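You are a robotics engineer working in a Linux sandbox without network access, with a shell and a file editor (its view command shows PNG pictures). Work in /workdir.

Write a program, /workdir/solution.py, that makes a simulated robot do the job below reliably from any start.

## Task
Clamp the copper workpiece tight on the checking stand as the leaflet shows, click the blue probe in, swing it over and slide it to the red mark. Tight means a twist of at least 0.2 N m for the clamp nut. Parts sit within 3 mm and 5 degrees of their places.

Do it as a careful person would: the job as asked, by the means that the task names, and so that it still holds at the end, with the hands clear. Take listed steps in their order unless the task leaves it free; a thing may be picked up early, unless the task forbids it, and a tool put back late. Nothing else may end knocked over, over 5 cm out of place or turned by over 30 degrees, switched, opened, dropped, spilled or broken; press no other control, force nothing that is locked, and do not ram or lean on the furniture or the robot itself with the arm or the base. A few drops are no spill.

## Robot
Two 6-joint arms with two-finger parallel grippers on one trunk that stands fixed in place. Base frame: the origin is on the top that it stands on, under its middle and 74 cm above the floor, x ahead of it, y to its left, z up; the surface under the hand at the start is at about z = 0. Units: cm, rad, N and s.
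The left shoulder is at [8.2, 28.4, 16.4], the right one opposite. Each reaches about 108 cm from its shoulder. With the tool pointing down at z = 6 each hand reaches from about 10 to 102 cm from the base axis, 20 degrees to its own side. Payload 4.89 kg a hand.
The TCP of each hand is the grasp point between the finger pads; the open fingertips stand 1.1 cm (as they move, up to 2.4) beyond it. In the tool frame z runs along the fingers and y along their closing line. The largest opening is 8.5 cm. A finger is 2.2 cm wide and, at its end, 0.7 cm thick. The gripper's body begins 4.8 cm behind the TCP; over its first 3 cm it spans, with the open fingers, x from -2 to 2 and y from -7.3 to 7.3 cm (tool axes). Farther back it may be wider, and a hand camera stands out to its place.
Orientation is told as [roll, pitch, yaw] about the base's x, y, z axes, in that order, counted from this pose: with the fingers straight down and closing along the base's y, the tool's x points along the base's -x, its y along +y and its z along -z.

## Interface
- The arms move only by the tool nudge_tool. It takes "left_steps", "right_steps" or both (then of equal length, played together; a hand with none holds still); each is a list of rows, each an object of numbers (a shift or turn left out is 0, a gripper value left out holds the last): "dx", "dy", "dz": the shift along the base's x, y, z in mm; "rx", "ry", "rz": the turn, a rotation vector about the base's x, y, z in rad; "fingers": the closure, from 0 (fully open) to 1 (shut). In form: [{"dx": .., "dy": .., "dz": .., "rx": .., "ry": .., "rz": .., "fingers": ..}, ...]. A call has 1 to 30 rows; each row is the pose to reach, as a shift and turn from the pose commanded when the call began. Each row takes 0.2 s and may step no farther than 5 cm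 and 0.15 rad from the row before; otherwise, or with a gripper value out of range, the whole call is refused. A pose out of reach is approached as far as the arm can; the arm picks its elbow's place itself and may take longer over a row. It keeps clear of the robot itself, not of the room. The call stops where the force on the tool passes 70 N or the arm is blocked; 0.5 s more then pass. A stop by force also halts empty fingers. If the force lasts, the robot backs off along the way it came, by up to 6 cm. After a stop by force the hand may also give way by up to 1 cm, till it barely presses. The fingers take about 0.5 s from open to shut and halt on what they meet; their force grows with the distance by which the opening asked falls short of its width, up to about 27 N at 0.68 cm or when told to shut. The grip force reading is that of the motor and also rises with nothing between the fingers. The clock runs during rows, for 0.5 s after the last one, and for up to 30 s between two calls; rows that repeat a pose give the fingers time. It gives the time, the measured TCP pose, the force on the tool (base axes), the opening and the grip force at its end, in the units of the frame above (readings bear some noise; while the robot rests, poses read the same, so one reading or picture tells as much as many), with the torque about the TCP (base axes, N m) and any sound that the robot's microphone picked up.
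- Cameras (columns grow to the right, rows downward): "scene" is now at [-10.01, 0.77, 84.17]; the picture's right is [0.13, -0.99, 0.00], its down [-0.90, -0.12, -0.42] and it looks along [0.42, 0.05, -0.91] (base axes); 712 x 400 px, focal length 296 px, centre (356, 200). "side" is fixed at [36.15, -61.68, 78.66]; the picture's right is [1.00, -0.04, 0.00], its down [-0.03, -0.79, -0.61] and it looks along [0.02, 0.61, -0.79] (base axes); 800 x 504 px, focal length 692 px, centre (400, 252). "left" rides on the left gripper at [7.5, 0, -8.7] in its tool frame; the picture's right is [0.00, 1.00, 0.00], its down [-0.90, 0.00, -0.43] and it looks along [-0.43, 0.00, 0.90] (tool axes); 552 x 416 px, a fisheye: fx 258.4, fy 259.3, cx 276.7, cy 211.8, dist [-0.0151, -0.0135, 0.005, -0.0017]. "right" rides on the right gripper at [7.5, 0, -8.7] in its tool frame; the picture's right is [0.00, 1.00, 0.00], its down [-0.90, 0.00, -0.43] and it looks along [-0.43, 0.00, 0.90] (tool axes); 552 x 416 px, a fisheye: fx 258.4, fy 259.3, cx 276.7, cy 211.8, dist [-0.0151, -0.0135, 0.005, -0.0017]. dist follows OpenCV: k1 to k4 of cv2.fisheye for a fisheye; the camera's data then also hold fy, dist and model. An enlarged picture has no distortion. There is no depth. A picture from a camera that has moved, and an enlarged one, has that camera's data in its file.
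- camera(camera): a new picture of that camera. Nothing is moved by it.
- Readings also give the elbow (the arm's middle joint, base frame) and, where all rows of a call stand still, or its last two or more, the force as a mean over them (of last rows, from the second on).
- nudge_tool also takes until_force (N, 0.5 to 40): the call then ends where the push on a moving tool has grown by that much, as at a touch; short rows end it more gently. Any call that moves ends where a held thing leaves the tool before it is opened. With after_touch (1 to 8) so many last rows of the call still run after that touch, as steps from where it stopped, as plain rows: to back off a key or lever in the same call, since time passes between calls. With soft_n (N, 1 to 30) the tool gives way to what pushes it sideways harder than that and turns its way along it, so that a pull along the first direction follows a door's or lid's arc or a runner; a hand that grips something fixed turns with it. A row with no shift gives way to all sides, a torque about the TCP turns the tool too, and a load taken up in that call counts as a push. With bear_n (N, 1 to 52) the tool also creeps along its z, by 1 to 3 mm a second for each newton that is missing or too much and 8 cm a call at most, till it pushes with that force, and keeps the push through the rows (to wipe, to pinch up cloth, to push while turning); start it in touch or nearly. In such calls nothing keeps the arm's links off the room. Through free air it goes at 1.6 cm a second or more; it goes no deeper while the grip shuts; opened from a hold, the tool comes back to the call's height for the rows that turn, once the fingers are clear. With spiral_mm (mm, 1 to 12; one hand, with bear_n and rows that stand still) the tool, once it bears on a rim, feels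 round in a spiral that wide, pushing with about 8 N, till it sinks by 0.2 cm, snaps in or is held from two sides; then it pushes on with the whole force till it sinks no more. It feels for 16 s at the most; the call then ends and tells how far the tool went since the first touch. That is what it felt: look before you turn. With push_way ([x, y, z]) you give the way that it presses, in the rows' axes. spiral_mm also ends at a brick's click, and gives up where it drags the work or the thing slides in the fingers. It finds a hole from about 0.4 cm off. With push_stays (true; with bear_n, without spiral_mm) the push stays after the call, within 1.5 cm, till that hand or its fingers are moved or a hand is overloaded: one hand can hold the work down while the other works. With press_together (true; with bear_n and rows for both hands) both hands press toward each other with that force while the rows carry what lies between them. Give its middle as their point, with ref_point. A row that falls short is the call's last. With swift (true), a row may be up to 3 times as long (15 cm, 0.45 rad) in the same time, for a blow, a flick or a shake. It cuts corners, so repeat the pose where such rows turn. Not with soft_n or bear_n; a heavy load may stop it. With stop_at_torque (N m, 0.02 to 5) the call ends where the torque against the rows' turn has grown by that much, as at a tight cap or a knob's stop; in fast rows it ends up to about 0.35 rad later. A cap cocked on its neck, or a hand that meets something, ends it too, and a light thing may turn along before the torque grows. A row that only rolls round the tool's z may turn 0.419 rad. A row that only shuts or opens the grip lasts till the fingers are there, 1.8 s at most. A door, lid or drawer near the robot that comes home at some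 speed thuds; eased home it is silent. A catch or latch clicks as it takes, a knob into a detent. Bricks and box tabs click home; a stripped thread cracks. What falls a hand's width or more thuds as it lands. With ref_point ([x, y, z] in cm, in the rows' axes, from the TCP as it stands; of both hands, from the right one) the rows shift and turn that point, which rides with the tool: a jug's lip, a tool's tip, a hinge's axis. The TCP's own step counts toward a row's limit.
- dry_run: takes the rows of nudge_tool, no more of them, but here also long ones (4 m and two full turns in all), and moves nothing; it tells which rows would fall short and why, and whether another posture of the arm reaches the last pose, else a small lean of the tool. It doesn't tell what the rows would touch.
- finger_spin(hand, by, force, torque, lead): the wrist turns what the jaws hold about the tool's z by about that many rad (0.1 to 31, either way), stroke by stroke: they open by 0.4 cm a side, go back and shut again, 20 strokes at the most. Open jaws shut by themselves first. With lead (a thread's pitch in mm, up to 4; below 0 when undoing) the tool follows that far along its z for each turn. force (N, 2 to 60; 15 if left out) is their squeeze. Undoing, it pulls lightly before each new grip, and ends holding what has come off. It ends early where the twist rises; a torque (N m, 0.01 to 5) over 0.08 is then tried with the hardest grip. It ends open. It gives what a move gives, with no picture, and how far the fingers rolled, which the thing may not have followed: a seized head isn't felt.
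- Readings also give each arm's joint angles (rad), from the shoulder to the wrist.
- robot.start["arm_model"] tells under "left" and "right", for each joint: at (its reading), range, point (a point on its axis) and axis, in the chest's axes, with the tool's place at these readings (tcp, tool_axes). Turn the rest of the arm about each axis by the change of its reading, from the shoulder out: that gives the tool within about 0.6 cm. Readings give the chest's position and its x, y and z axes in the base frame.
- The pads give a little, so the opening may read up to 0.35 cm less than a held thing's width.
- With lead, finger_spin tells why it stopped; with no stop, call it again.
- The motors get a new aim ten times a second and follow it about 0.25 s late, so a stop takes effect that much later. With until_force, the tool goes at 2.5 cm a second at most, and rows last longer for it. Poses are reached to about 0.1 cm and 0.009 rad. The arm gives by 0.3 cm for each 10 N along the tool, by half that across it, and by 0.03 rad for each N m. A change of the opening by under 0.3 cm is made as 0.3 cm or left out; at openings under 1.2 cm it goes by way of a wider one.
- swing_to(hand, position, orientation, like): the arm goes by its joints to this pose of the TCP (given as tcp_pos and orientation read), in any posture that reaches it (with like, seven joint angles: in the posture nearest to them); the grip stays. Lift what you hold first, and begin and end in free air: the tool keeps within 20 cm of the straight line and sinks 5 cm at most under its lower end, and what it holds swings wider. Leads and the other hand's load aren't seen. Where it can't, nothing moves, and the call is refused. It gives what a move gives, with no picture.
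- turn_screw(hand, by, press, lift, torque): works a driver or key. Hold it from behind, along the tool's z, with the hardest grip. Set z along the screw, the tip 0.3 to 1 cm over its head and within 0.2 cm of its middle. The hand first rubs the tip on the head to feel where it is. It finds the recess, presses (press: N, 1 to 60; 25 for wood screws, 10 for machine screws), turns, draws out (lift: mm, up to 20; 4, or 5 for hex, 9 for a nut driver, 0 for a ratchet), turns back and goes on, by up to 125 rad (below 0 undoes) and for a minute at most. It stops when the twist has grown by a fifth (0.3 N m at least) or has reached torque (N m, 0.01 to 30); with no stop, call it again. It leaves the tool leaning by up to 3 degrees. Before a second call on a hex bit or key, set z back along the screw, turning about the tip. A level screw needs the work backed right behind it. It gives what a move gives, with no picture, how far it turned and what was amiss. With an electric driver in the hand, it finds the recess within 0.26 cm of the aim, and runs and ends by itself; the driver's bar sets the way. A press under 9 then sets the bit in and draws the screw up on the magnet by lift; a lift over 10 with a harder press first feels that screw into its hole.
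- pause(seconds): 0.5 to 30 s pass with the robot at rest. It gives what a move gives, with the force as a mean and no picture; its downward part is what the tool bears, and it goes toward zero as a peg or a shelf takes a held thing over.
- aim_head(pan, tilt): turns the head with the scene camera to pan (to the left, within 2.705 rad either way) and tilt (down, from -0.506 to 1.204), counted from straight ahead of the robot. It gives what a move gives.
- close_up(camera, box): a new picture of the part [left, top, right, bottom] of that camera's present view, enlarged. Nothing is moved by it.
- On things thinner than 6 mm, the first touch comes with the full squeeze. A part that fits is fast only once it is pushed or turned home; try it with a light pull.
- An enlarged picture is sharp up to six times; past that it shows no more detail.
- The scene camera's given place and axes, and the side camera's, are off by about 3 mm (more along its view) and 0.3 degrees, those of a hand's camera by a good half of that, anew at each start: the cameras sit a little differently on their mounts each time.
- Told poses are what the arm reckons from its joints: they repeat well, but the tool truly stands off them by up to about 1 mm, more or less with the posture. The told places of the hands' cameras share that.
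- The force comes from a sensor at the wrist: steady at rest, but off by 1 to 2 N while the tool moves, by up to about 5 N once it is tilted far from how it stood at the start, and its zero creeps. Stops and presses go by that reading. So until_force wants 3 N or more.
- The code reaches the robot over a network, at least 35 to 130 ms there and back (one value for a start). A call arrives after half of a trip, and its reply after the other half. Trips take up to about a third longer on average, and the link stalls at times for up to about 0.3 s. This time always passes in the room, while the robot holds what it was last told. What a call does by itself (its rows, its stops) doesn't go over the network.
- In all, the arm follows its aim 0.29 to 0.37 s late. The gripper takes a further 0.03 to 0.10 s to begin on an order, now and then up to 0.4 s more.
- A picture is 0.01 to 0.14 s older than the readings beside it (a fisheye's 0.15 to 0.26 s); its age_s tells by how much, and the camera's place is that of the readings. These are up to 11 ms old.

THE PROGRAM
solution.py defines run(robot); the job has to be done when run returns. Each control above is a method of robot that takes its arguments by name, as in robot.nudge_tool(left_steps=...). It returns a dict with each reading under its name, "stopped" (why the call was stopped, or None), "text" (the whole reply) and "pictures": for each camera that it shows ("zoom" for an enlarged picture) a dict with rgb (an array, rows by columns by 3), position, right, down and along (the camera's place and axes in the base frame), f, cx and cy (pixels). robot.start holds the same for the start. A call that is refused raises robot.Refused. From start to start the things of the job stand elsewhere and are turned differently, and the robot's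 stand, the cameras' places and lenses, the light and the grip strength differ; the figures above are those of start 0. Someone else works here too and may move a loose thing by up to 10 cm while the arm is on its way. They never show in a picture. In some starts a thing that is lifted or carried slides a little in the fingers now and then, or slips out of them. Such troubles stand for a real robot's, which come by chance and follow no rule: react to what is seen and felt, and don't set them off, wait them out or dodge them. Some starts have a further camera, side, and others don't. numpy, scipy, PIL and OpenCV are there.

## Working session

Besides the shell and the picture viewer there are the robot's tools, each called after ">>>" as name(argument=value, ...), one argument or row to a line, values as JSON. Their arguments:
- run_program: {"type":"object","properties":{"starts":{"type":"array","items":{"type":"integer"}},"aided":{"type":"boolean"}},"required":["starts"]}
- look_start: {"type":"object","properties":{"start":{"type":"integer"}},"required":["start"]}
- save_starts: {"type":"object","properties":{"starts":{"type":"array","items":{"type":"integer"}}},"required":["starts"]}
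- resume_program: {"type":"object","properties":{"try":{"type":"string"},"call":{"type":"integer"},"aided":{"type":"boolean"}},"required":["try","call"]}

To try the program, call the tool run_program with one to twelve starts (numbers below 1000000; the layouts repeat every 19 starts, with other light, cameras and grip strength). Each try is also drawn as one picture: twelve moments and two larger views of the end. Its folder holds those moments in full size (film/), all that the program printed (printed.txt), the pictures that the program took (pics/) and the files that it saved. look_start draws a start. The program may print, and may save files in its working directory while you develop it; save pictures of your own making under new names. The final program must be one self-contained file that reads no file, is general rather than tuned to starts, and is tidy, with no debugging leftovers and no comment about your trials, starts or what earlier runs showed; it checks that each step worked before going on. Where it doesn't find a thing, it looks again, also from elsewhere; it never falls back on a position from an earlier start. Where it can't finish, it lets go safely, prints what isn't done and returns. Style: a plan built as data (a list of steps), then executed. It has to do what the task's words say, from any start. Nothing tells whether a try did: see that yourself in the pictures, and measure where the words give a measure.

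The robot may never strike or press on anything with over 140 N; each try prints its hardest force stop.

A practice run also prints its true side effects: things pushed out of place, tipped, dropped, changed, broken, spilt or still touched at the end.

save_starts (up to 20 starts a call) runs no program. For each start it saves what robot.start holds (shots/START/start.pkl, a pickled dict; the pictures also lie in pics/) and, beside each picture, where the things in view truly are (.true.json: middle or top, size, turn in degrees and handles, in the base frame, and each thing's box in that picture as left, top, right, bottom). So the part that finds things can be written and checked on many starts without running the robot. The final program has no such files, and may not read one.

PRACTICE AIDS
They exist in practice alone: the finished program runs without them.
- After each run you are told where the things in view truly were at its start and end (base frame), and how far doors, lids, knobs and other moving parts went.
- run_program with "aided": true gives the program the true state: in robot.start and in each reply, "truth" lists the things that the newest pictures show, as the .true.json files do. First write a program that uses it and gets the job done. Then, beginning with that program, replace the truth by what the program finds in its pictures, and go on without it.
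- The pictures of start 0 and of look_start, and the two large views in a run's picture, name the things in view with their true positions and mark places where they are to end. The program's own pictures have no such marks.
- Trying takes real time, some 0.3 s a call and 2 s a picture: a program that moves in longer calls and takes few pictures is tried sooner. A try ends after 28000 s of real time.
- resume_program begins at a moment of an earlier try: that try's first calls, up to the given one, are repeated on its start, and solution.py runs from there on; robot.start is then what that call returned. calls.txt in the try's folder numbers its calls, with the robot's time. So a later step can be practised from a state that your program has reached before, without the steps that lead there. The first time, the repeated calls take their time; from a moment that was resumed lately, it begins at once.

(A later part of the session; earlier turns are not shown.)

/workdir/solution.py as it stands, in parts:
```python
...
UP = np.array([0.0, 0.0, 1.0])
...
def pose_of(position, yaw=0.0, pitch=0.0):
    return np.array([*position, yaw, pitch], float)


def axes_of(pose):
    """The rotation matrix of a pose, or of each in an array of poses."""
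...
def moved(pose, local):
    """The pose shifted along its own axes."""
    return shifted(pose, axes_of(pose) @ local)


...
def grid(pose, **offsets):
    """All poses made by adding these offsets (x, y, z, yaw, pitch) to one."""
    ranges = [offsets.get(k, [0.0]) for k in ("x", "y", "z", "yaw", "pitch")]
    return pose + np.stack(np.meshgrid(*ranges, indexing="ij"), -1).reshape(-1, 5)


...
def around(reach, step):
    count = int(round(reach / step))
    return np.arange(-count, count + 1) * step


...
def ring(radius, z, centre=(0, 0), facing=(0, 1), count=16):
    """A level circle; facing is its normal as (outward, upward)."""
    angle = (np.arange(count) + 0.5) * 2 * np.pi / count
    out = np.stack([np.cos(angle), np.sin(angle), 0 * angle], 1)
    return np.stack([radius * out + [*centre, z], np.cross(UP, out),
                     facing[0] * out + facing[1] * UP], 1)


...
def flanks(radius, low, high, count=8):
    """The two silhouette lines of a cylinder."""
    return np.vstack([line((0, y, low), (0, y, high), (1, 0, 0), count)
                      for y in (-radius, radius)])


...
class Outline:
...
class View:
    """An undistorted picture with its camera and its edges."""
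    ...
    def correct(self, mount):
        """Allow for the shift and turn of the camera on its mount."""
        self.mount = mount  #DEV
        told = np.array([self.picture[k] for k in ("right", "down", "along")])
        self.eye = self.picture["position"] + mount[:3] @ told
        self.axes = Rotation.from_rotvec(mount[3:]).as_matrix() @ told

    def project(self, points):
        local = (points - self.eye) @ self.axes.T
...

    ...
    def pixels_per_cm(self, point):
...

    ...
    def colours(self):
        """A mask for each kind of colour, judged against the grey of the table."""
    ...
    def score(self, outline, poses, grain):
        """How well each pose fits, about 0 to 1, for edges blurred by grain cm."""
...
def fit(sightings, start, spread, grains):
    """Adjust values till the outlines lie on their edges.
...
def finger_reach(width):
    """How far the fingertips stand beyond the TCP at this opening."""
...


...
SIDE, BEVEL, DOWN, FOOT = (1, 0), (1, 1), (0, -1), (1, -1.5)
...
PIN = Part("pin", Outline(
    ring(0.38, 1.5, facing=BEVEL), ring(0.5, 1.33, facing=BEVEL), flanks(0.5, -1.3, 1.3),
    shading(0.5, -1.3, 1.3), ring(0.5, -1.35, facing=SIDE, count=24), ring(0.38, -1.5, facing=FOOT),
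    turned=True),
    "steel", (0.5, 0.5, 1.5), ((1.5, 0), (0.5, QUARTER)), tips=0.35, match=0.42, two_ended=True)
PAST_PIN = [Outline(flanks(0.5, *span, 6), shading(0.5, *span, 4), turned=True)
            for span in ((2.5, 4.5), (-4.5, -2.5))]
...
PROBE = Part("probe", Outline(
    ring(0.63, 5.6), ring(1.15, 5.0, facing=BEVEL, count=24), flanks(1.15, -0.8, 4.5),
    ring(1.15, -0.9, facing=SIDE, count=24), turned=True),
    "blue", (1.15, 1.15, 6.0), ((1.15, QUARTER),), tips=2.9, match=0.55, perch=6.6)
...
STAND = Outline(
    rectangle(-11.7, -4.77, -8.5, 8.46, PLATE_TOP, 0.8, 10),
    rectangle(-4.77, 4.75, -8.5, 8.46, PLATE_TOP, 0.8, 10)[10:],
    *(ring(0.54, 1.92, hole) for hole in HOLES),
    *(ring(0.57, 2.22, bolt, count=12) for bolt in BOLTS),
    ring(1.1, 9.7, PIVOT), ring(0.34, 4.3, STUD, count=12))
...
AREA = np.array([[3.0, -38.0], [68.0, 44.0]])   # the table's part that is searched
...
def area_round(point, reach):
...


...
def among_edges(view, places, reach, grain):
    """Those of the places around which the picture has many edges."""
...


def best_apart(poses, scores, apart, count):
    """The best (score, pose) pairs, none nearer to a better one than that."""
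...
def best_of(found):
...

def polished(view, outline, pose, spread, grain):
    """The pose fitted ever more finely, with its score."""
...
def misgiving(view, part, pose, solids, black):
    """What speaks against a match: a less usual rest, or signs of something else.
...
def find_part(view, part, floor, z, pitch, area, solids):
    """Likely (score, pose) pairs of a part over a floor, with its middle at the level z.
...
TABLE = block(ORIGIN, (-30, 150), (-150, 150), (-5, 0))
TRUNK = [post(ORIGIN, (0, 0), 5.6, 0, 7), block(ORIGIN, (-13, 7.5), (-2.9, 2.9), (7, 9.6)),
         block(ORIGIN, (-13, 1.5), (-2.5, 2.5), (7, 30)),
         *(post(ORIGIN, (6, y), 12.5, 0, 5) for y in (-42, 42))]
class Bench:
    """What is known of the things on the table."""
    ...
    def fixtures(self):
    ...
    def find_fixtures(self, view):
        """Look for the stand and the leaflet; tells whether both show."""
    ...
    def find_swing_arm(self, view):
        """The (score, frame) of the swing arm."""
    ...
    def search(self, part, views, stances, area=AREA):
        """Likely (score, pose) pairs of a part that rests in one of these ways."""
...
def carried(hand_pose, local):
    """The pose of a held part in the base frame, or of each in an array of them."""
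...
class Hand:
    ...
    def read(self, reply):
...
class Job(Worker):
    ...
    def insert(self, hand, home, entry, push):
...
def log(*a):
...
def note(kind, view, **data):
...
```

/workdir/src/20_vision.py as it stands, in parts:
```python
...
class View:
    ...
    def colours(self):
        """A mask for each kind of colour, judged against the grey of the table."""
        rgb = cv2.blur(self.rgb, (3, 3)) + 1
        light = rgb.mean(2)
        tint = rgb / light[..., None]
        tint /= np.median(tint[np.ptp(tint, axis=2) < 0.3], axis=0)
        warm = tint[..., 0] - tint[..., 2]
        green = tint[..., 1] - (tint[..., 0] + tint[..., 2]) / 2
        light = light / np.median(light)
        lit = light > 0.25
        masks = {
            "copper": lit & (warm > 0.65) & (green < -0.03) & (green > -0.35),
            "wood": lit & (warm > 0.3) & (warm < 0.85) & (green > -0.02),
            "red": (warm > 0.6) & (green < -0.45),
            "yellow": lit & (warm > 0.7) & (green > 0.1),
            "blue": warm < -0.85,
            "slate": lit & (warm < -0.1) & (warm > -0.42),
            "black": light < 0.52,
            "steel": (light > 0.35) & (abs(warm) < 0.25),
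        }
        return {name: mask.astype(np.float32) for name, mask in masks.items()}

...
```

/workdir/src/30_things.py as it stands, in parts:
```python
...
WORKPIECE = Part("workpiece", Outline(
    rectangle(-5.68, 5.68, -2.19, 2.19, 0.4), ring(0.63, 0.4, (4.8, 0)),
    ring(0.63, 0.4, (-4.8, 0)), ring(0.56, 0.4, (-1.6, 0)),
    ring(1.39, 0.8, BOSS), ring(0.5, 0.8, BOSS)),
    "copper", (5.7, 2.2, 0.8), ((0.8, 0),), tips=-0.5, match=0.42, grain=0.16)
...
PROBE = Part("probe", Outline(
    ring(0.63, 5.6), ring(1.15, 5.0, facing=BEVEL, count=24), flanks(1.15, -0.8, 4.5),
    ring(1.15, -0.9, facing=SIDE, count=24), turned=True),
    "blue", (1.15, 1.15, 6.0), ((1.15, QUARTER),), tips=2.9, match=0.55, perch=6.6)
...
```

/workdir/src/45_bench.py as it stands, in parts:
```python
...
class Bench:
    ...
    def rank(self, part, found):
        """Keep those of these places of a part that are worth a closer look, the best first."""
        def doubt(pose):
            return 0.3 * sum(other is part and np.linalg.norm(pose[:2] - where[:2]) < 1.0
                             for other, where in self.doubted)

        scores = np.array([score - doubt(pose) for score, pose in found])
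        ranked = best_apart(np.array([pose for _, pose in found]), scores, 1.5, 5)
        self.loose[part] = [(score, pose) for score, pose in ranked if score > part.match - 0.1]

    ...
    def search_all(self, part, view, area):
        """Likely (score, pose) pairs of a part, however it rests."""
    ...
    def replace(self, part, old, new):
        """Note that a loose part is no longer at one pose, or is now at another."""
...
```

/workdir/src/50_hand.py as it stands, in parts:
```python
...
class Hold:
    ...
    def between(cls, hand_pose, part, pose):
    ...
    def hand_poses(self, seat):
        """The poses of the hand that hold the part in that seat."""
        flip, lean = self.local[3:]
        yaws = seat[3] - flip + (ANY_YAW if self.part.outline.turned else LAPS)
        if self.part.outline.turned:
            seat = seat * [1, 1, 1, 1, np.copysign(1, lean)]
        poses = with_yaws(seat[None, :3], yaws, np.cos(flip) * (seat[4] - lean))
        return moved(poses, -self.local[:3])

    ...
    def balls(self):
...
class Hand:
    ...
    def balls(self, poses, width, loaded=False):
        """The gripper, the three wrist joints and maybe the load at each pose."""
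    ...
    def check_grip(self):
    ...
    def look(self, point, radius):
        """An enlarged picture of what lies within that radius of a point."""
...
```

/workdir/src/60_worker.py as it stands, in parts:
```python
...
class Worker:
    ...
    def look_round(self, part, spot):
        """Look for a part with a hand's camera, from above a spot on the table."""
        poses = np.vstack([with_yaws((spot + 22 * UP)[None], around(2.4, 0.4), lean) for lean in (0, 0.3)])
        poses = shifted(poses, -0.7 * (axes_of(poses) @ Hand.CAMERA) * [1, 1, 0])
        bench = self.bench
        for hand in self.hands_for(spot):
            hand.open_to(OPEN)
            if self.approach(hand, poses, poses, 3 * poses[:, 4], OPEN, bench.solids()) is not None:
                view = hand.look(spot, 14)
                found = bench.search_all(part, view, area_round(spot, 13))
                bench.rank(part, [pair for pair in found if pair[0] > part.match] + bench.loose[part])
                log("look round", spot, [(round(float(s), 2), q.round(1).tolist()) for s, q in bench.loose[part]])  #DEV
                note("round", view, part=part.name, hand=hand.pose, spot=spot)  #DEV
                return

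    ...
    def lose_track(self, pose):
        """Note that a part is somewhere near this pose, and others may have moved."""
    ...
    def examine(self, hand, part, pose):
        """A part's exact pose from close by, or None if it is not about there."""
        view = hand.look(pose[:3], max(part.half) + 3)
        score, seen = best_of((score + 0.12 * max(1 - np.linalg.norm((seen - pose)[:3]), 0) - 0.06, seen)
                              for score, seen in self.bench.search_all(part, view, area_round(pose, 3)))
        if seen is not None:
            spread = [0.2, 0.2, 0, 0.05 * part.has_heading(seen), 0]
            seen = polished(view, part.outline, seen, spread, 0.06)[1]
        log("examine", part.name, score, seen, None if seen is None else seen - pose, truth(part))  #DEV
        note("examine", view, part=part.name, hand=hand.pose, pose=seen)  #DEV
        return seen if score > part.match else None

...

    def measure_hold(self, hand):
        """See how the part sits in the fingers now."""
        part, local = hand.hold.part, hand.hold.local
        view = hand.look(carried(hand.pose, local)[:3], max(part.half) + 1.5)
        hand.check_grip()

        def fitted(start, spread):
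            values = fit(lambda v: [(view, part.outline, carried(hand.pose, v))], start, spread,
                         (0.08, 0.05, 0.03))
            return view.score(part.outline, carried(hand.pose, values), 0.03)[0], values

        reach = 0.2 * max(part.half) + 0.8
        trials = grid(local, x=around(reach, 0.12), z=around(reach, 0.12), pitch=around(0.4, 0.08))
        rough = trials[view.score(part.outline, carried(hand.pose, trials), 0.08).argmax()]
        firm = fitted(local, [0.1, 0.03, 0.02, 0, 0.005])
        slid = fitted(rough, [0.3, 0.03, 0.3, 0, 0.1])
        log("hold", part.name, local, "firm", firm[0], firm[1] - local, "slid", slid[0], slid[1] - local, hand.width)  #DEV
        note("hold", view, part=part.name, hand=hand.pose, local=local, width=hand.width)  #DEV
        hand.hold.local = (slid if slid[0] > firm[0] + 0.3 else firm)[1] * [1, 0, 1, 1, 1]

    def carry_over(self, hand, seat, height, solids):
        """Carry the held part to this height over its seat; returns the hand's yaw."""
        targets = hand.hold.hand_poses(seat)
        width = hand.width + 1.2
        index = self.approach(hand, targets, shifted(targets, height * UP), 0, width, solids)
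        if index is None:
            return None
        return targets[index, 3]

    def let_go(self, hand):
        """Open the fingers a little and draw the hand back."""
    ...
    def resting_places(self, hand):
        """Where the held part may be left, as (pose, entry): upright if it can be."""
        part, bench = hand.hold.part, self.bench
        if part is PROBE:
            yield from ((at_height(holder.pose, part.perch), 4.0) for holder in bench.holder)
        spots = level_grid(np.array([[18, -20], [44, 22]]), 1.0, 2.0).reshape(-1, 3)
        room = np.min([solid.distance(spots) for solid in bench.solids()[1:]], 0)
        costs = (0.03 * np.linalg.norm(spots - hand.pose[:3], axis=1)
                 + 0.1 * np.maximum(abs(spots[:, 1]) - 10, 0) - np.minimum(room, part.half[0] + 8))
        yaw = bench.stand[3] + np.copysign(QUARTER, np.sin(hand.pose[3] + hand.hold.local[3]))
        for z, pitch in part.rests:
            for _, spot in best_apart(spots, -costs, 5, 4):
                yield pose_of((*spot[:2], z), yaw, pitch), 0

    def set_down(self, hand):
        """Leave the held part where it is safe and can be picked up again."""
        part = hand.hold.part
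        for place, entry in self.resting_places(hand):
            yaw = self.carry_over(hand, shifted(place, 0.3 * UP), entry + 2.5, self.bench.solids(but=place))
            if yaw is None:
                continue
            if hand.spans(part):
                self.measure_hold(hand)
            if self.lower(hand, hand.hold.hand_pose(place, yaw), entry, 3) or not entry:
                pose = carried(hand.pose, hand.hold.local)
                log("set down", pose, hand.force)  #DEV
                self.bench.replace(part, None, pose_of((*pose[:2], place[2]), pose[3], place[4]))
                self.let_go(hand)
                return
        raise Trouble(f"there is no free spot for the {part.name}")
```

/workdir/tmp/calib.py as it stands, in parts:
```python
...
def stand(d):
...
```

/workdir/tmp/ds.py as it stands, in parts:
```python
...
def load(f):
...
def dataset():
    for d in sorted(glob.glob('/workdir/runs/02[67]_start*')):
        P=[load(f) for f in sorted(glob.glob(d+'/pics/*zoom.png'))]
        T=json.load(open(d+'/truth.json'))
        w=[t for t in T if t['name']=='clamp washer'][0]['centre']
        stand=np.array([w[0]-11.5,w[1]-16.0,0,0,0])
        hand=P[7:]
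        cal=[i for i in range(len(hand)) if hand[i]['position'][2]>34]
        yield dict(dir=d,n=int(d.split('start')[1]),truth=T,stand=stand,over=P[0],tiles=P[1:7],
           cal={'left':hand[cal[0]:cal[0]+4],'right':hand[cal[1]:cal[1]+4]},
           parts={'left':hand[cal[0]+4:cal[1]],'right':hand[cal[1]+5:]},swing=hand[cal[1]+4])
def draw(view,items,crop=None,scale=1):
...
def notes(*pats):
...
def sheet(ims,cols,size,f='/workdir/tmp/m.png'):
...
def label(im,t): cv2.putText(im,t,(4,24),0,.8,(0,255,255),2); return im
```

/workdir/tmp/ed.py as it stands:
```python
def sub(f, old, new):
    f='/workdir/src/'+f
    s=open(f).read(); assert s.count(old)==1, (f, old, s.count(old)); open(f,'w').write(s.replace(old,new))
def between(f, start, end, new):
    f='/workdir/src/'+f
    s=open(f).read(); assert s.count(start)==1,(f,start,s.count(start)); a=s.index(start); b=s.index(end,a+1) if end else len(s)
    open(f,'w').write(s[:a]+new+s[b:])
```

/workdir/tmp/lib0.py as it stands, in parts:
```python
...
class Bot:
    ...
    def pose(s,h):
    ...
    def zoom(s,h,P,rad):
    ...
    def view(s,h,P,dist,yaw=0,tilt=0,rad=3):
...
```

View /workdir/tmp/m.png

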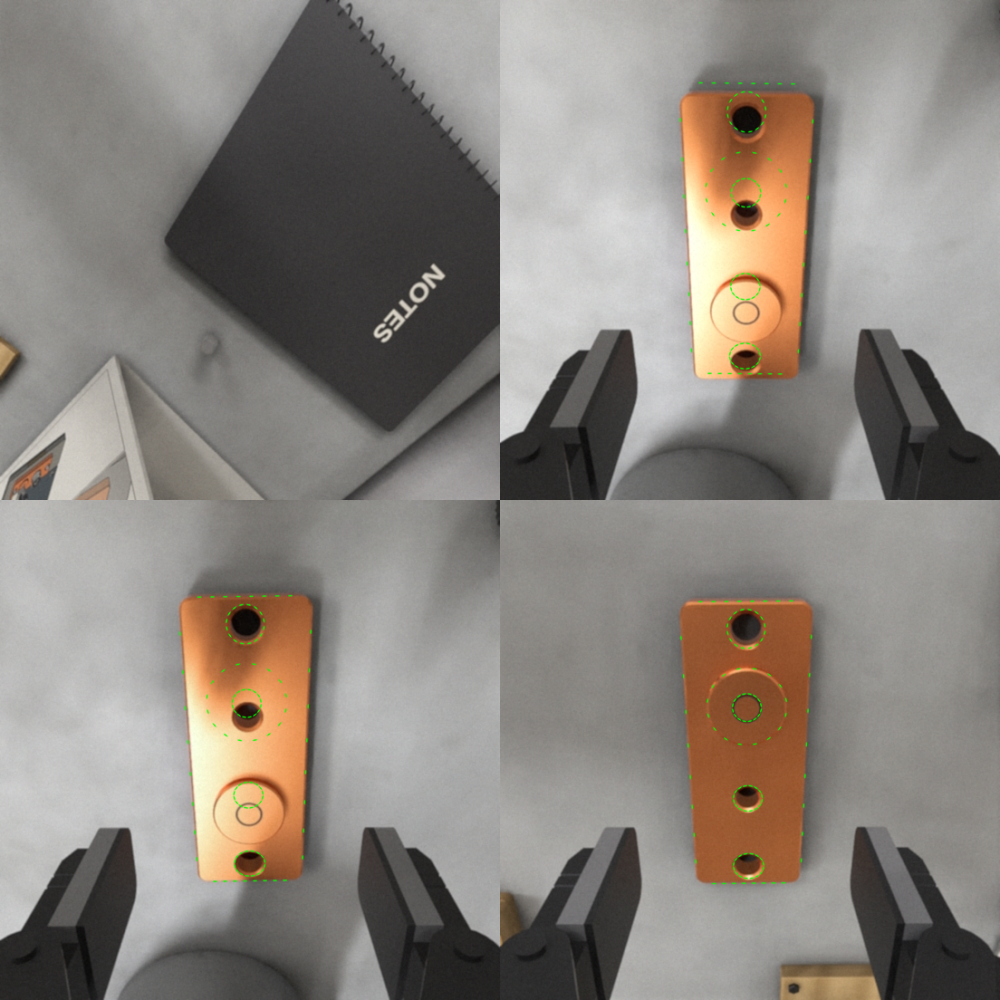

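```bash
cd /workdir; cat > tmp/t_a.py <<'EOF'
import sys,time; sys.path[:0]=['.','tmp']
from ds import *
from solution import *
ims=[]; p=pose_of((56.7,18.7,1.5))
F=sorted(glob.glob('runs/039_start46/pics/*zoom.png'))
for f in F:
    j=json.load(open(f[:-4]+'.json'))
    k=int(f.split('/')[-1][:3])
    v=View(load(f)); q=v.project(p[:3]); s=v.pixels_per_cm(p[:3])
    if s>8 and (q>15).all() and (q<np.array(v.rgb.shape[1::-1])-15).all() and k<375:
        c=grid(p,x=around(.6,.08),y=around(.6,.08)); b=c[v.score(PIN.outline,c,.08).argmax()]
        sc,b=polished(v,PIN.outline,b,[.15,.15,0,0,0],.08)
        print(k,v.eye.round(),round(s,1),round(sc,2),b[:2].round(2),round(misgiving(v,PIN,b,[TRUNK[0]],v.colours['black']),2), 'among',len(among_edges(v,b[None,:3],.65,.08)))
        r=int(3*s); x,y=q.astype(int); im=np.pad(draw(v,[]),((r,r),(r,r),(0,0)))[y:y+2*r,x:x+2*r]
        ims.append(label(cv2.resize(im,(250,250),interpolation=cv2.INTER_CUBIC),str(k)))
sheet(ims,4,250)
EOF
python3 tmp/t_a.py
```

```text
73 [-10.   0.  84.] 15.1 0.25 [56.45 19.34] 0.12 among 1
276 [56. 24. 31.] 15.8 0.39 [56.4  18.74] 0.04 among 1
```

View /workdir/tmp/m.png

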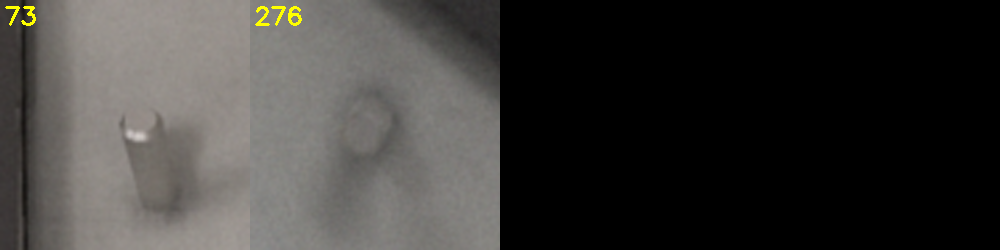

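```bash
cd /workdir; cat > tmp/replay.py <<'EOF'
import sys,time; sys.path[:0]=['.','tmp']
from ds import *
from solution import *
import re
def replay(run, nth=0):
    """bench + views of the nth survey in a run"""
    F=[f for f in sorted(glob.glob('runs/%s/pics/*zoom.png'%run)) if json.load(open(f[:-4]+'.json'))['position'][2]>70]
    txt=open('runs/%s/printed.txt'%run).read()
    st=np.array(re.search(r'bearings \[(.*?)\]',txt)[1].split(),float)
    ov=View(load(F[0]))
    def sighting(m): ov.correct(m); return [(ov,STAND,st)]
    mount=fit(sighting,np.zeros(6),[.3,.3,.5]+[.005]*3,(.35,.2,.15)); ov.correct(mount)
    B=Bench(); B.find_fixtures(ov); B.stand=st; B.swing=B.find_swing_arm(ov)[1][3]-B.stand[3]
    V=[View(load(f),mount) for f in F[1+7*nth:8+7*nth]]
    return B,V
EOF
cat > tmp/t_a.py <<'EOF'
import sys; sys.path[:0]=['.','tmp']
from replay import *
p=pose_of((56.7,18.7,1.5))
for nth in (0,1):
  B,V=replay('039_start46',nth)
  for v in V[1:]:
    q=v.project(p[:3])
    if (q>15).all() and (q<np.array(v.rgb.shape[1::-1])-15).all():
        c=grid(p,x=around(1,.08),y=around(.6,.08)); b=c[v.score(PIN.outline,c,.08).argmax()]
        sc,b=polished(v,PIN.outline,b,[.15,.15,0,0,0],.08)
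        print(v.rgb.shape,q,round(sc,2),b[:2].round(2),round(misgiving(v,PIN,b,[TRUNK[0]],v.colours['black']),2),[v.score(e,b,.08)[0] for e in PAST_PIN], 'among',len(among_edges(v,b[None,:3],.65,.08)),v.score(PIN.outline,b,.104))
        print([(round(s,2),q[:2].round(1)) for s,q in find_part(v,PIN,TABLE,1.5,0,AREA,B.fixtures())])
        print([(round(s,2),q[:2].round(1)) for s,q in find_part(v,PIN,TABLE,1.5,0,area_round(p,2),B.fixtures())])
EOF
python3 tmp/t_a.py
```

```text
(400, 712, 3) [456.5  212.71] 0.35 [56.57 18.57] 0.01 [np.float64(0.029399150412828978), np.float64(0.018570233150070364)] among 1 [0.3]
[(np.float64(0.35), array([44. ,  5.4])), (np.float64(0.31), array([56.4, 18.5])), (np.float64(0.19), array([44.7,  4.7])), (np.float64(0.18), array([55.4, 19.3])), (np.float64(0.17), array([56.1, 17.6])), (np.float64(0.17), array([44.4,  9.1]))]
[(np.float64(0.35), array([56.6, 18.6])), (np.float64(0.18), array([55.4, 19.3])), (np.float64(0.1), array([56.7, 17.8])), (np.float64(0.12), array([57.8, 19. ])), (np.float64(0.13), array([57.4, 19.9])), (np.float64(0.09), array([58.1, 17.1]))]
(400, 712, 3) [456.5  212.71] 0.42 [56.66 18.6 ] 0.0 [np.float64(0.01534961354649801), np.float64(-0.06265386453966965)] among 1 [0.28]
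[(np.float64(0.3), array([44. ,  5.4])), (np.float64(0.42), array([56.7, 18.6])), (np.float64(0.2), array([44.6,  4.7])), (np.float64(0.2), array([56.1, 17.7])), (np.float64(0.17), array([44.3,  9.1])), (np.float64(0.16), array([61.2, 14.3]))]
[(np.float64(0.42), array([56.7, 18.6])), (np.float64(0.2), array([56.2, 17.7])), (np.float64(0.25), array([57. , 18.7])), (np.float64(0.14), array([55.3, 19.2])), (np.float64(0.13), array([56.8, 17.8])), (np.float64(0.14), array([57.2, 19.8]))]
```

```bash
cd /workdir; cat > tmp/t_hold.py <<'EOF'
import sys,time; sys.path[:0]=['.','tmp']
from ds import *
from solution import *
for n in notes(*sys.argv[1:]):
    if n['kind']=='hold':
        T=[t for t in n['truth'] if t['name'].endswith(n['part'].name)]
        if not T: continue
        t=min(T,key=lambda t:np.linalg.norm(np.array(t['centre'])-n['hand'][:3]))
        loc=(np.array(t['centre'])-n['hand'][:3])@axes_of(n['hand'])
        print(n['run'],n['call'],n['part'].name,'prior',n['local'],'true-prior',loc-n['local'][:3],'tilt',t['tilt'],'hand pitch',round(np.degrees(n['hand'][4])),'w',n['width'])
EOF
python3 tmp/t_hold.py '039_start51' '039_start45' '036_start44' | cut -c1-170; python3 - <<'EOF'
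import sys; sys.path[:0]=['/workdir','/workdir/tmp']
from ds import *
n=[n for n in notes('039_start51') if n['kind']=='hold'][0]
print([t for t in n['truth'] if 'pin' in t['name']][0])
EOF
```

```text
039_start51 81 pin prior [ 0.07 -0.   -2.8   0.    0.  ] true-prior [ 0.16 -0.01 -0.37] tilt 1 hand pitch 0 w 0.96
039_start51 87 pin prior [-0.13  0.   -2.83  0.   -0.01] true-prior [ 0.27 -0.04 -0.29] tilt 1 hand pitch 1 w 0.96
039_start51 117 pin prior [-0.01 -0.   -2.77  0.    0.  ] true-prior [ 0.05  0.01 -0.02] tilt 1 hand pitch 0 w 0.99
039_start51 123 pin prior [ 0.01  0.   -2.77  0.    0.  ] true-prior [-0.04 -0.03  0.03] tilt 1 hand pitch -1 w 0.99
039_start51 199 workpiece prior [-0.04  0.   -1.75  0.    0.  ] true-prior [-0.05 -0.01  0.02] tilt 0 hand pitch 0 w 4.35
039_start51 205 workpiece prior [ 0.01 -0.   -1.77  0.    0.01] true-prior [-0.12  0.05  0.05] tilt 1 hand pitch -1 w 4.35
039_start51 232 washer prior [-0.03  0.   -2.11  0.    0.01] true-prior [-0.1  -0.04  0.04] tilt 2 hand pitch 0 w 2.59
039_start51 237 washer prior [ 0.05 -0.   -2.12  0.    0.01] true-prior [-0.13  0.03 -0.02] tilt 0 hand pitch -1 w 2.59
039_start51 273 nut prior [ 0.15 -0.   -2.12  0.   -0.2 ] true-prior [-0.05 -0.02 -0.  ] tilt 0 hand pitch 11 w 2.59
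039_start51 278 nut prior [ 0.14 -0.   -2.15  0.   -0.2 ] true-prior [-0.09 -0.05  0.04] tilt 0 hand pitch 11 w 2.59
039_start51 305 nut prior [-0.01  0.   -1.91  0.   -0.  ] true-prior [-0.07  0.07 -0.  ] tilt 1 hand pitch 0 w 2.59
039_start51 310 nut prior [-0.01  0.   -1.94  0.    0.  ] true-prior [-0.14 -0.03 -0.02] tilt 1 hand pitch 0 w 2.59
039_start51 413 probe prior [-0.03 -0.   -5.3   0.    0.  ] true-prior [-0.12  0.02  0.06] tilt 0 hand pitch 0 w 2.27
039_start51 418 probe prior [ 0.01 -0.   -5.28  0.    0.01] true-prior [-0.21  0.01 -0.01] tilt 0 hand pitch 0 w 2.27
039_start45 80 pin prior [ 0.06 -0.   -2.79  0.    0.  ] true-prior [-0.09 -0.05  0.  ] tilt 1 hand pitch 0 w 0.99
039_start45 85 pin prior [ 0.1  0.  -2.8  0.   0. ] true-prior [-0.18  0.03 -0.09] tilt 0 hand pitch 0 w 0.99
039_start45 114 pin prior [-0.06  0.   -2.77  0.    0.01] true-prior [-0.07 -0.02 -0.03] tilt 1 hand pitch 0 w 0.99
039_start45 119 pin prior [-0.02  0.   -2.77  0.    0.01] true-prior [-0.13 -0.04 -0.  ] tilt 1 hand pitch 0 w 0.99
039_start45 153 workpiece prior [-0.02  0.   -1.76  0.    0.  ] true-prior [-0.02  0.05  0.03] tilt 0 hand pitch 0 w 4.35
039_start45 158 workpiece prior [ 0.09  0.   -1.79  0.    0.01] true-prior [-0.09 -0.02 -0.  ] tilt 0 hand pitch 0 w 4.35
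039_start45 190 washer prior [ 0.05  0.   -2.17  0.    0.  ] true-prior [-0.13 -0.02  0.01] tilt 2 hand pitch 0 w 2.58
039_start45 246 washer prior [-0.03  0.   -2.25  0.   -0.  ] true-prior [-0.29 -0.03  0.61] tilt 28 hand pitch 0 w 2.58
036_start44 80 pin prior [-0.01 -0.   -2.77  0.    0.  ] true-prior [ 0.06  0.02 -0.  ] tilt 0 hand pitch 0 w 1.01
036_start44 85 pin prior [ 0.04 -0.   -2.77  0.    0.  ] true-prior [ 0.   -0.03 -0.15] tilt 0 hand pitch 0 w 1.01
036_start44 119 pin prior [ 0.16  0.   -2.53  0.   -1.17] true-prior [ 0.   -0.05  0.05] tilt 89 hand pitch -23 w 1.01
036_start44 125 pin prior [ 0.21 -0.   -2.54  0.   -1.17] true-prior [-0.04 -0.04  0.02] tilt 1 hand pitch 67 w 1.01
036_start44 151 pin prior [-0.03 -0.   -2.79  0.    0.  ] true-prior [-0.   -0.04  0.02] tilt 1 hand pitch 0 w 1.01
036_start44 156 pin prior [-0.05  0.   -2.79  0.    0.01] true-prior [-0.03  0.02  0.03] tilt 1 hand pitch 0 w 1.01
036_start44 190 workpiece prior [ 0.03  0.   -1.74  0.    0.  ] true-prior [-0.03  0.01  0.02] tilt 0 hand pitch 0 w 4.39
036_start44 195 workpiece prior [ 0.1  -0.   -1.78  0.    0.01] true-prior [-0.15  0.04  0.02] tilt 0 hand pitch -1 w 4.39
036_start44 223 washer prior [ 0.06  0.   -2.16  0.    0.  ] true-prior [-0.02 -0.02 -0.01] tilt 1 hand pitch 0 w 2.59
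036_start44 228 washer prior [ 0.09 -0.   -2.16  0.   -0.  ] true-prior [ 0.04 -0.05  0.  ] tilt 1 hand pitch 0 w 2.59
036_start44 376 nut prior [-0.   -0.   -1.92  0.    0.  ] true-prior [ 0.03 -0.02 -0.03] tilt 1 hand pitch 0 w 2.59
036_start44 381 nut prior [-0.01 -0.   -1.94  0.    0.  ] true-prior [-0.    0.01  0.06] tilt 1 hand pitch 0 w 2.59
036_start44 448 probe prior [ 0.06  0.   -5.25  0.   -0.01] true-prior [-0.08  0.03 -0.  ] tilt 0 hand pitch 0 w 2.29
036_start44 453 probe prior [ 0.07 -0.   -5.23  0.   -0.  ] true-prior [-0.11 -0.04  0.01] tilt 0 hand pitch 0 w 2.29
{'name': 'locating pin', 'centre': [23.2, -18.2, 4.6], 'size': [1.0, 1.0, 3.0], 'yaw': 138.0, 'tilt': 1, 'foot_top_z': [3.1, 6.1]}
```

```bash
cd /workdir; cat > tmp/t_slide.py <<'EOF'
import sys,time; sys.path[:0]=['.','tmp']
from ds import *
from solution import *
import collections
rng=np.random.default_rng(0)
def estimate(view,part,hp,local,SP):
    def fitted(start, spread):
        values = fit(lambda v: [(view, part.outline, carried(hp, v))], start, spread, (0.08, 0.05, 0.03))
        return view.score(part.outline, carried(hp, values), 0.03)[0], values
    firm=fitted(local,SP)
    sunk=moved(grid(local*[1,1,1,0,0]+[0,0,0,0,hp[4]*0],z=np.arange(-1.5,0.1,0.06)),(0,0,0))+local*[0,0,0,1,1]
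    sunk=sunk[view.score(part.outline,carried(hp,sunk),0.06).argmax()]
    sunk=fitted(sunk,SP)
    reach = 0.2 * max(part.half) + 0.8
    trials = grid(local, x=around(reach, 0.12), z=around(reach, 0.12), pitch=around(0.4, 0.08))
    rough = trials[view.score(part.outline, carried(hp, trials), 0.08).argmax()]
    slid = fitted(rough, [0.3, 0.03, 0.3, 0, 0.1])
    return firm,sunk,slid
R=collections.defaultdict(list)
for n in notes(*sys.argv[1:]):
    if n['kind']!='hold' or abs(n['local'][4])>.05: continue
    v,P,hp,loc=n['view'],n['part'],n['hand'],n['local']
    old=fit(lambda q:[(v,P.outline,carried(hp,q))],loc,[.1,.03,.02,0,.005],(.08,.05,.03))
    out=[]
    for SP in ([.05,.03,.15,0,.005],):
        f,s,g=estimate(v,P,hp,loc,SP)
        out.append('old %5.2f | firm %.2f %5.2f %5.2f | sunk %.2f %5.2f %5.2f | slid %.2f %5.2f %5.2f %5.2f'%(old[0]-loc[0],f[0],*(f[1]-loc)[[0,2]],s[0],*(s[1]-loc)[[0,2]],g[0],*(g[1]-loc)[[0,2,4]]))
    print(n['run'][4:],n['call'],P.name[:4],*out,flush=True)
EOF
OMP_NUM_THREADS=1 timeout 500 python3 tmp/t_slide.py '039_start51' '039_start45' '039_start54' 036_start44 | sort -k3,3 -s
```

```text
start51 305 nut old  0.01 | firm 0.64  0.06 -0.13 | sunk 0.64  0.06 -0.13 | slid 0.56 -0.04  0.07 -0.49
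start51 310 nut old -0.05 | firm 0.70  0.00 -0.11 | sunk 0.70  0.01 -0.11 | slid 0.54 -0.09  0.09 -0.48
start54 264 nut old  0.05 | firm 0.66  0.09 -0.08 | sunk 0.66  0.09 -0.08 | slid 0.72  0.08 -0.08  0.04
start54 269 nut old -0.00 | firm 0.74  0.03 -0.06 | sunk 0.74  0.03 -0.06 | slid 0.49 -0.04  0.11 -0.51
start44 376 nut old  0.01 | firm 0.60  0.05 -0.09 | sunk 0.60  0.05 -0.09 | slid 0.68  0.06 -0.11  0.04
start44 381 nut old  0.07 | firm 0.67  0.09 -0.06 | sunk 0.67  0.09 -0.06 | slid 0.45  0.06  0.04 -0.51
start51 81 pin old -0.20 | firm 0.81 -0.02 -0.28 | sunk 0.81 -0.00 -0.32 | slid 0.81  0.05 -0.40  0.00
start51 87 pin old  0.02 | firm 0.63  0.04 -0.04 | sunk 0.63  0.04 -0.04 | slid 0.49  1.25  0.83 -0.24
start51 117 pin old  0.03 | firm 0.57  0.02  0.01 | sunk 0.56  0.01  0.02 | slid 0.42 -0.25 -0.75 -0.50
start51 123 pin old -0.08 | firm 0.72 -0.05 -0.04 | sunk 0.71 -0.04 -0.05 | slid 0.43  1.19  0.48 -0.44
start45 80 pin old  0.03 | firm 0.73  0.05 -0.03 | sunk 0.73  0.05 -0.03 | slid 0.43  1.25  0.75 -0.36
start45 85 pin old -0.09 | firm 0.80  0.01 -0.17 | sunk 0.80  0.02 -0.20 | slid 0.45  1.66  0.32 -0.17
start45 114 pin old  0.04 | firm 0.63  0.05 -0.02 | sunk 0.63  0.04 -0.01 | slid 0.51  1.15  0.76 -0.42
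start45 119 pin old -0.07 | firm 0.53  0.00 -0.11 | sunk 0.53  0.01 -0.12 | slid 0.52 -1.08  0.42  0.25
start54 79 pin old  0.02 | firm 0.68  0.02  0.00 | sunk 0.68  0.02  0.00 | slid 0.55  1.16  0.96 -0.27
start54 84 pin old  0.01 | firm 0.74  0.04 -0.05 | sunk 0.74  0.04 -0.05 | slid 0.73  0.16 -0.24  0.01
start54 118 pin old  0.01 | firm 0.76  0.01  0.01 | sunk 0.76  0.01  0.01 | slid 0.52  1.75  0.15 -0.21
start54 123 pin old -0.15 | firm 0.76 -0.03 -0.21 | sunk 0.76 -0.02 -0.24 | slid 0.45  1.49 -0.09 -0.35
start44 80 pin old  0.05 | firm 0.79  0.04  0.00 | sunk 0.79  0.04  0.01 | slid 0.38  1.42  0.42 -0.40
start44 85 pin old -0.04 | firm 0.76  0.03 -0.12 | sunk 0.76  0.04 -0.12 | slid 0.42  1.63 -0.00 -0.39
start44 151 pin old -0.02 | firm 0.70 -0.00 -0.02 | sunk 0.70  0.01 -0.03 | slid 0.50  1.28  0.54 -0.40
start44 156 pin old -0.02 | firm 0.74 -0.01 -0.02 | sunk 0.74 -0.01 -0.02 | slid 0.45  1.33  0.64 -0.32
start51 413 prob old  0.03 | firm 0.64 -0.05  0.20 | sunk 0.64 -0.06  0.22 | slid 0.49  1.95 -1.37 -0.08
start51 418 prob old -0.06 | firm 0.65 -0.09  0.07 | sunk 0.63 -0.08  0.05 | slid 0.47  1.37 -0.48 -0.16
start54 324 prob old  0.02 | firm 0.65 -0.07  0.23 | sunk 0.64 -0.08  0.26 | slid 0.51  1.73 -1.16 -0.08
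start54 329 prob old -0.01 | firm 0.68 -0.06  0.13 | sunk 0.68 -0.06  0.13 | slid 0.48  1.48 -0.75 -0.17
start44 448 prob old  0.01 | firm 0.60 -0.08  0.23 | sunk 0.60 -0.08  0.23 | slid 0.44  1.83 -1.24 -0.08
start44 453 prob old -0.01 | firm 0.55 -0.09  0.19 | sunk 0.55 -0.09  0.19 | slid 0.42  1.86 -1.28 -0.08
start51 232 wash old  0.08 | firm 0.68  0.10 -0.05 | sunk 0.68  0.10 -0.05 | slid 0.70  0.17 -0.15 -0.01
start51 237 wash old  0.03 | firm 0.65  0.02  0.00 | sunk 0.69  0.06 -0.04 | slid 0.75  0.19 -0.20 -0.02
start45 190 wash old  0.05 | firm 0.73  0.03  0.03 | sunk 0.73  0.03  0.03 | slid 0.75  0.18 -0.17 -0.05
start45 246 wash old -0.02 | firm 0.52 -0.04  0.04 | sunk 0.52 -0.03  0.02 | slid 0.99 -0.16  0.54 -0.60
start54 231 wash old  0.05 | firm 0.72  0.10 -0.10 | sunk 0.72  0.09 -0.09 | slid 0.72  0.20 -0.24 -0.01
start54 236 wash old  0.07 | firm 0.72  0.07 -0.02 | sunk 0.72  0.07 -0.02 | slid 0.78  0.22 -0.22 -0.02
start44 223 wash old  0.02 | firm 0.69  0.02  0.02 | sunk 0.69  0.02  0.02 | slid 0.73  0.22 -0.27 -0.07
start44 228 wash old  0.10 | firm 0.72  0.03  0.06 | sunk 0.71  0.03  0.07 | slid 0.76  0.19 -0.11  0.02
start51 199 work old  0.04 | firm 0.67  0.08 -0.10 | sunk 0.67  0.08 -0.12 | slid 0.70  0.04 -0.01  0.01
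start51 205 work old -0.04 | firm 0.74 -0.04  0.03 | sunk 0.74 -0.04  0.02 | slid 0.73 -0.05  0.05 -0.00
start45 153 work old  0.11 | firm 0.70  0.12 -0.05 | sunk 0.70  0.12 -0.04 | slid 0.70  0.12 -0.06 -0.00
start45 158 work old -0.03 | firm 0.68 -0.02 -0.01 | sunk 0.68 -0.02 -0.03 | slid 0.71 -0.06  0.06  0.01
start54 198 work old  0.08 | firm 0.73  0.10 -0.08 | sunk 0.73  0.10 -0.08 | slid 0.73  0.11 -0.09  0.00
start54 203 work old -0.01 | firm 0.67 -0.01 -0.01 | sunk 0.67 -0.01 -0.01 | slid 0.78 -0.18  0.21  0.02
start44 190 work old  0.07 | firm 0.63  0.10 -0.12 | sunk 0.62  0.11 -0.14 | slid 0.63  0.11 -0.15 -0.00
start44 195 work old  0.03 | firm 0.68  0.05 -0.09 | sunk 0.67  0.05 -0.07 | slid 0.67 -0.05 -0.07 -0.02
```

```bash
cd /workdir; cat > tmp/t_a.py <<'EOF'
import sys; sys.path[:0]=['.','tmp']
from ds import *
from solution import *
N=[n for n in notes('039_start5*','039_start46','036*') if n.get('part') is PROBE and n['kind'] in('examine','hold','seated')]
def O(a,b,c=-.9,r=.63): return Outline(ring(r, a), ring(1.15, b, facing=BEVEL, count=24), flanks(1.15, -0.8, 4.5),ring(1.15, c, facing=SIDE, count=24), turned=True)
for a,b,c,r in [(5.6,5.0,-.9,.63),(5.8,5.2,-.9,.63),(5.8,5.0,-.9,.63),(5.6,5.2,-.9,.63),(5.9,5.2,-.9,.63),(6,5.2,-.9,.6),(5.8,5.2,-.7,.63),(5.8,5.3,-.9,.63),(5.9,5.3,-.9,.6)]:
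    o=O(a,b,c,r); E=[];H=[]
    for n in N:
        v=n['view']; t=np.array([t for t in n['truth'] if t['name']=='gauging probe'][0]['centre'])
        if n['kind']=='hold':
            q=fit(lambda q:[(v,o,carried(n['hand'],q))],n['local'],[.05,.03,.15,0,.005],(.08,.05,.03))
            H.append([v.score(o,carried(n['hand'],q),.03)[0],*((carried(n['hand'],q)[:3]-t)@axes_of(n['hand']))])
        else:
            s,p=polished(v,o,n['pose'],[.2,.2,0,0,0],.06); E.append([s,*((p[:3]-t)@axes_of(n['hand']))])
    print(a,b,c,r,'examine',np.mean(E,0),'hold',np.mean(H,0))
EOF
OMP_NUM_THREADS=1 timeout 500 python3 tmp/t_a.py
```

```text
5.6 5.0 -0.9 0.63 examine [ 0.48 -2.66  3.95  0.02] hold [ 0.64  0.07 -0.03  0.19]
5.8 5.2 -0.9 0.63 examine [ 0.46 -2.71  3.95  0.02] hold [ 0.54  0.12 -0.02  0.04]
5.8 5.0 -0.9 0.63 examine [ 0.42 -2.67  3.95  0.02] hold [ 0.53  0.08 -0.03  0.14]
5.6 5.2 -0.9 0.63 examine [ 0.46 -2.71  3.95  0.02] hold [ 0.5   0.14 -0.04  0.01]
5.9 5.2 -0.9 0.63 examine [ 0.46 -2.71  3.95  0.02] hold [ 0.54  0.14 -0.03 -0.02]
6 5.2 -0.9 0.6 examine [ 0.41 -2.71  3.95  0.02] hold [ 0.46  0.13 -0.02  0.01]
5.8 5.2 -0.7 0.63 examine [ 0.47 -2.7   4.    0.02] hold [ 0.58  0.06 -0.02  0.03]
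5.8 5.3 -0.9 0.63 examine [ 0.43 -2.73  3.95  0.02] hold [ 0.48  0.17 -0.03 -0.06]
5.9 5.3 -0.9 0.6 examine [ 0.48 -2.74  3.95  0.02] hold [ 0.5   0.15 -0.03 -0.02]
```

```bash
cd /workdir; cat > tmp/t_a.py <<'EOF'
import sys; sys.path[:0]=['.','tmp']
from ds import *
from solution import *
N=[n for n in notes('039_start5*','039_start46','036*') if n.get('part') is PROBE and n['kind'] in('examine','hold')]
def O(a,b,c=-.9,r=.63): return Outline(ring(r, a), ring(1.15, b, facing=BEVEL, count=24), flanks(1.15, c+.1, b-.5),ring(1.15, c, facing=SIDE, count=24), turned=True)
ims=[]
for a,b,c,r in [(5.6,5.0,-.9,.63),(5.8,5.2,-.7,.63),(5.75,5.15,-.75,.63),(5.8,5.15,-.8,.62),(5.8,5.15,-.9,.62),(5.7,5.1,-.8,.62)]:
    o=O(a,b,c,r); E=[];H=[]
    for n in N:
        v=n['view']; t=np.array([t for t in n['truth'] if t['name']=='gauging probe'][0]['centre'])
        if n['kind']=='hold':
            q=fit(lambda q:[(v,o,carried(n['hand'],q))],n['local'],[.15,.03,.15,0,.005],(.1,.08,.05,.03))
            H.append([v.score(o,carried(n['hand'],q),.03)[0],*((carried(n['hand'],q)[:3]-t)@axes_of(n['hand']))])
            if a==5.8 and c==-.7 and len(H)==1: ims.append(draw(v,[(o,carried(n['hand'],q))]))
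        else:
            s,p=polished(v,o,polished(v,o,n['pose'],[.2,.2,0,0,0],.12)[1],[.2,.2,0,0,0],.06); E.append([s,*((p[:3]-t)@axes_of(n['hand']))])
            if a==5.8 and c==-.7 and len(E)==1: ims.append(draw(v,[(o,p)]))
    print(a,b,c,r,'examine',np.mean(E,0),np.std(E,0)[1],'hold',np.mean(H,0))
sheet(ims,2,450)
EOF
OMP_NUM_THREADS=1 timeout 500 python3 tmp/t_a.py
```

```text
5.6 5.0 -0.9 0.63 examine [ 0.87  0.11 -0.04  0.  ] 0.043451913399608647 hold [ 0.64  0.04 -0.03  0.24]
5.8 5.2 -0.7 0.63 examine [ 0.85  0.02 -0.04 -0.  ] 0.03908156468502233 hold [ 0.6   0.09 -0.02  0.04]
5.75 5.15 -0.75 0.63 examine [ 0.87  0.04 -0.04  0.  ] 0.040131139581136954 hold [ 0.64  0.03 -0.03  0.11]
5.8 5.15 -0.8 0.62 examine [ 0.9   0.04 -0.04  0.  ] 0.038732811582535706 hold [ 0.65  0.08 -0.03  0.04]
5.8 5.15 -0.9 0.62 examine [ 0.89  0.04 -0.04  0.  ] 0.039107829497999895 hold [ 0.62  0.12 -0.03  0.03]
5.7 5.1 -0.8 0.62 examine [ 0.92  0.07 -0.04  0.  ] 0.04078634943969825 hold [ 0.67  0.04 -0.03  0.13]
```

View /workdir/tmp/m.png

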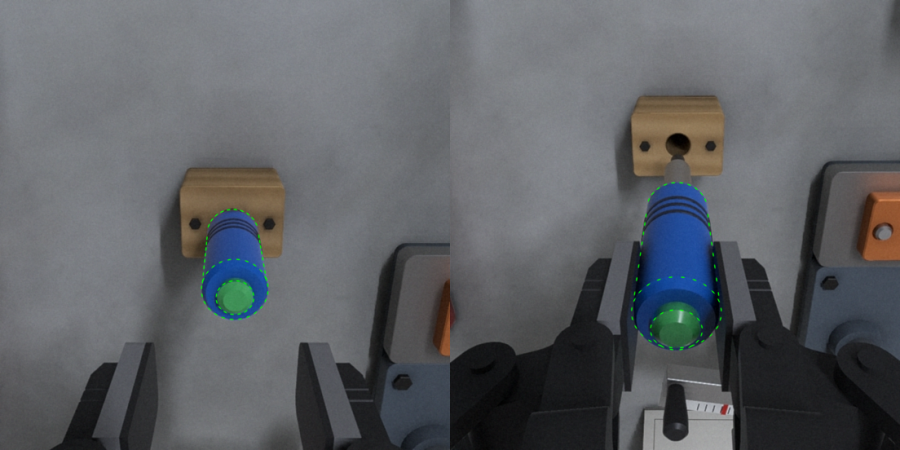

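```bash
cd /workdir; cat > tmp/e1.py <<'EOF'
import sys; sys.path.insert(0,'tmp')
from ed import *
sub('30_things.py','''    ring(0.63, 5.6), ring(1.15, 5.0, facing=BEVEL, count=24), flanks(1.15, -0.8, 4.5),
    ring(1.15, -0.9, facing=SIDE, count=24), turned=True),''','''    ring(0.62, 5.8), ring(1.15, 5.15, facing=BEVEL, count=24), flanks(1.15, -0.7, 4.65),
    ring(1.15, -0.8, facing=SIDE, count=24), turned=True),''')
sub('20_vision.py','''            "copper": lit & (warm > 0.65) & (green < -0.03) & (green > -0.35),
''','''            "copper": glare | lit & (warm > 0.65) & (green < -0.03) & (green > -0.35),
''')
sub('20_vision.py','''        lit = light > 0.25
''','''        lit, glare = light > 0.25, (rgb[..., 0] > 240) & (warm > 0.1)
''')
sub('45_bench.py','if score > part.match - 0.1]','if score > part.match - 0.14]')
sub('60_worker.py','[pair for pair in found if pair[0] > part.match]','[pair for pair in found if pair[0] > part.match - 0.07]')
between('60_worker.py','''        score, seen = best_of((score + 0.12''','''        if seen is not None:''','''        found = self.bench.search_all(part, view, area_round(pose, 3))
        if part is WORKPIECE:
            found.append(polished(view, part.outline, pose, [0.3, 0.3, 0, 0.05, 0], 0.2))
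        score, seen = best_of((score + 0.12 * max(1 - np.linalg.norm((seen - pose)[:3]), 0) - 0.06, seen)
                              for score, seen in found)
''')
between('60_worker.py','    def measure_hold(','    def carry_over(','''    def measure_hold(self, hand):
        """See how the part sits in the fingers now: it may have sunk, or even turned."""
        hold, outline = hand.hold, hand.hold.part.outline
        view = hand.look(carried(hand.pose, hold.local)[:3], max(hold.part.half) + 1.5)
        hand.check_grip()

        def fitted(trials, spread):
            start = trials[view.score(outline, carried(hand.pose, trials), 0.06).argmax()]
            local = fit(lambda v: [(view, outline, carried(hand.pose, v))], start, spread, (0.08, 0.05, 0.03))
            return view.score(outline, carried(hand.pose, local), 0.03)[0], local * [1, 0, 1, 1, 1]

        drops = np.outer(np.arange(0, 1.5, 0.06), -UP @ hand.axes)
        score, sunk = fitted(hold.local + np.pad(drops, ((0, 0), (0, 2))), [0.05, 0.03, 0.15, 0, 0.005])
        shifts = around(0.2 * max(hold.part.half) + 0.8, 0.1)
        askew = fitted(grid(hold.local, x=shifts, z=shifts, pitch=around(0.42, 0.06)), [0.3, 0.03, 0.3, 0, 0.1])
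        log("hold", hold.part.name, hold.local, "sunk", score, sunk - hold.local, "askew", askew[0], askew[1] - hold.local, hand.width)  #DEV
        note("hold", view, part=hold.part.name, hand=hand.pose, local=hold.local, width=hand.width)  #DEV
        hold.local = best_of([(score + 0.2, sunk), askew])[1]

''')
sub('60_worker.py','''        """Where the held part may be left, as (pose, entry): upright if it can be."""''','''        """Where the held part may be left, as (pose, entry): upright if it can be, at worst as it is."""''')
sub('60_worker.py','''        for z, pitch in part.rests:
            for _, spot in best_apart(spots''','''        lowest = min(hand.hold.balls()[:, 2].min(), -finger_reach(hand.width))
        for z, pitch in (*part.rests, (hand.hold.local[2] - lowest, hand.hold.local[4])):
            for _, spot in best_apart(spots''')
sub('60_worker.py','''                self.bench.replace(part, None, pose_of((*pose[:2], place[2]), pose[3], place[4]))
                self.let_go(hand)
''','''                self.bench.replace(part, None, pose_of((*pose[:2], place[2]), pose[3], place[4]))
                if not entry and (place[2], place[4]) not in part.rests:
                    self.lose_track(pose)
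                self.let_go(hand)
''')
sub('50_hand.py','''            seat = seat * [1, 1, 1, 1, np.copysign(1, lean)]
''','''            seat = pose_of(seat[:3], seat[3], np.copysign(seat[4], lean))
''')
EOF
python3 tmp/e1.py && sh tmp/build.sh && cat > tmp/t_a.py <<'EOF'
import sys; sys.path[:0]=['.','tmp']
from ds import *
from solution import *
for n in notes('039_start46'):
    if n['kind']=='examine' and n['part'] is WORKPIECE:
        v=n['view']; print([(round(s,2),p) for s,p in find_part(v,WORKPIECE,TABLE,.8,0,area_round(n['pose'],3),[TRUNK[0]])][:3])
EOF
python3 tmp/t_a.py; grep -n "place\[2\]" src/60_worker.py
```

```text
[(np.float64(0.78), array([15.71,  1.99,  0.8 ,  3.4 ,  0.  ])), (np.float64(0.47), array([15.71,  1.95,  0.8 ,  0.27,  0.  ])), (np.float64(0.34), array([12.65,  1.13,  0.8 ,  0.27,  0.  ]))]
[(np.float64(0.79), array([15.69,  1.97,  0.8 ,  3.4 ,  0.  ])), (np.float64(0.48), array([15.69,  1.94,  0.8 ,  0.27,  0.  ])), (np.float64(0.39), array([15.52,  2.31,  0.8 ,  3.53,  0.  ]))]
[(np.float64(0.69), array([40.07, 19.85,  0.8 ,  1.57,  0.  ])), (np.float64(0.69), array([40.07, 19.86,  0.8 ,  1.57,  0.  ])), (np.float64(0.67), array([40.08, 19.83,  0.8 ,  1.58,  0.  ]))]
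317:                self.bench.replace(part, None, pose_of((*pose[:2], place[2]), pose[3], place[4]))
318:                if not entry and (place[2], place[4]) not in part.rests:
```

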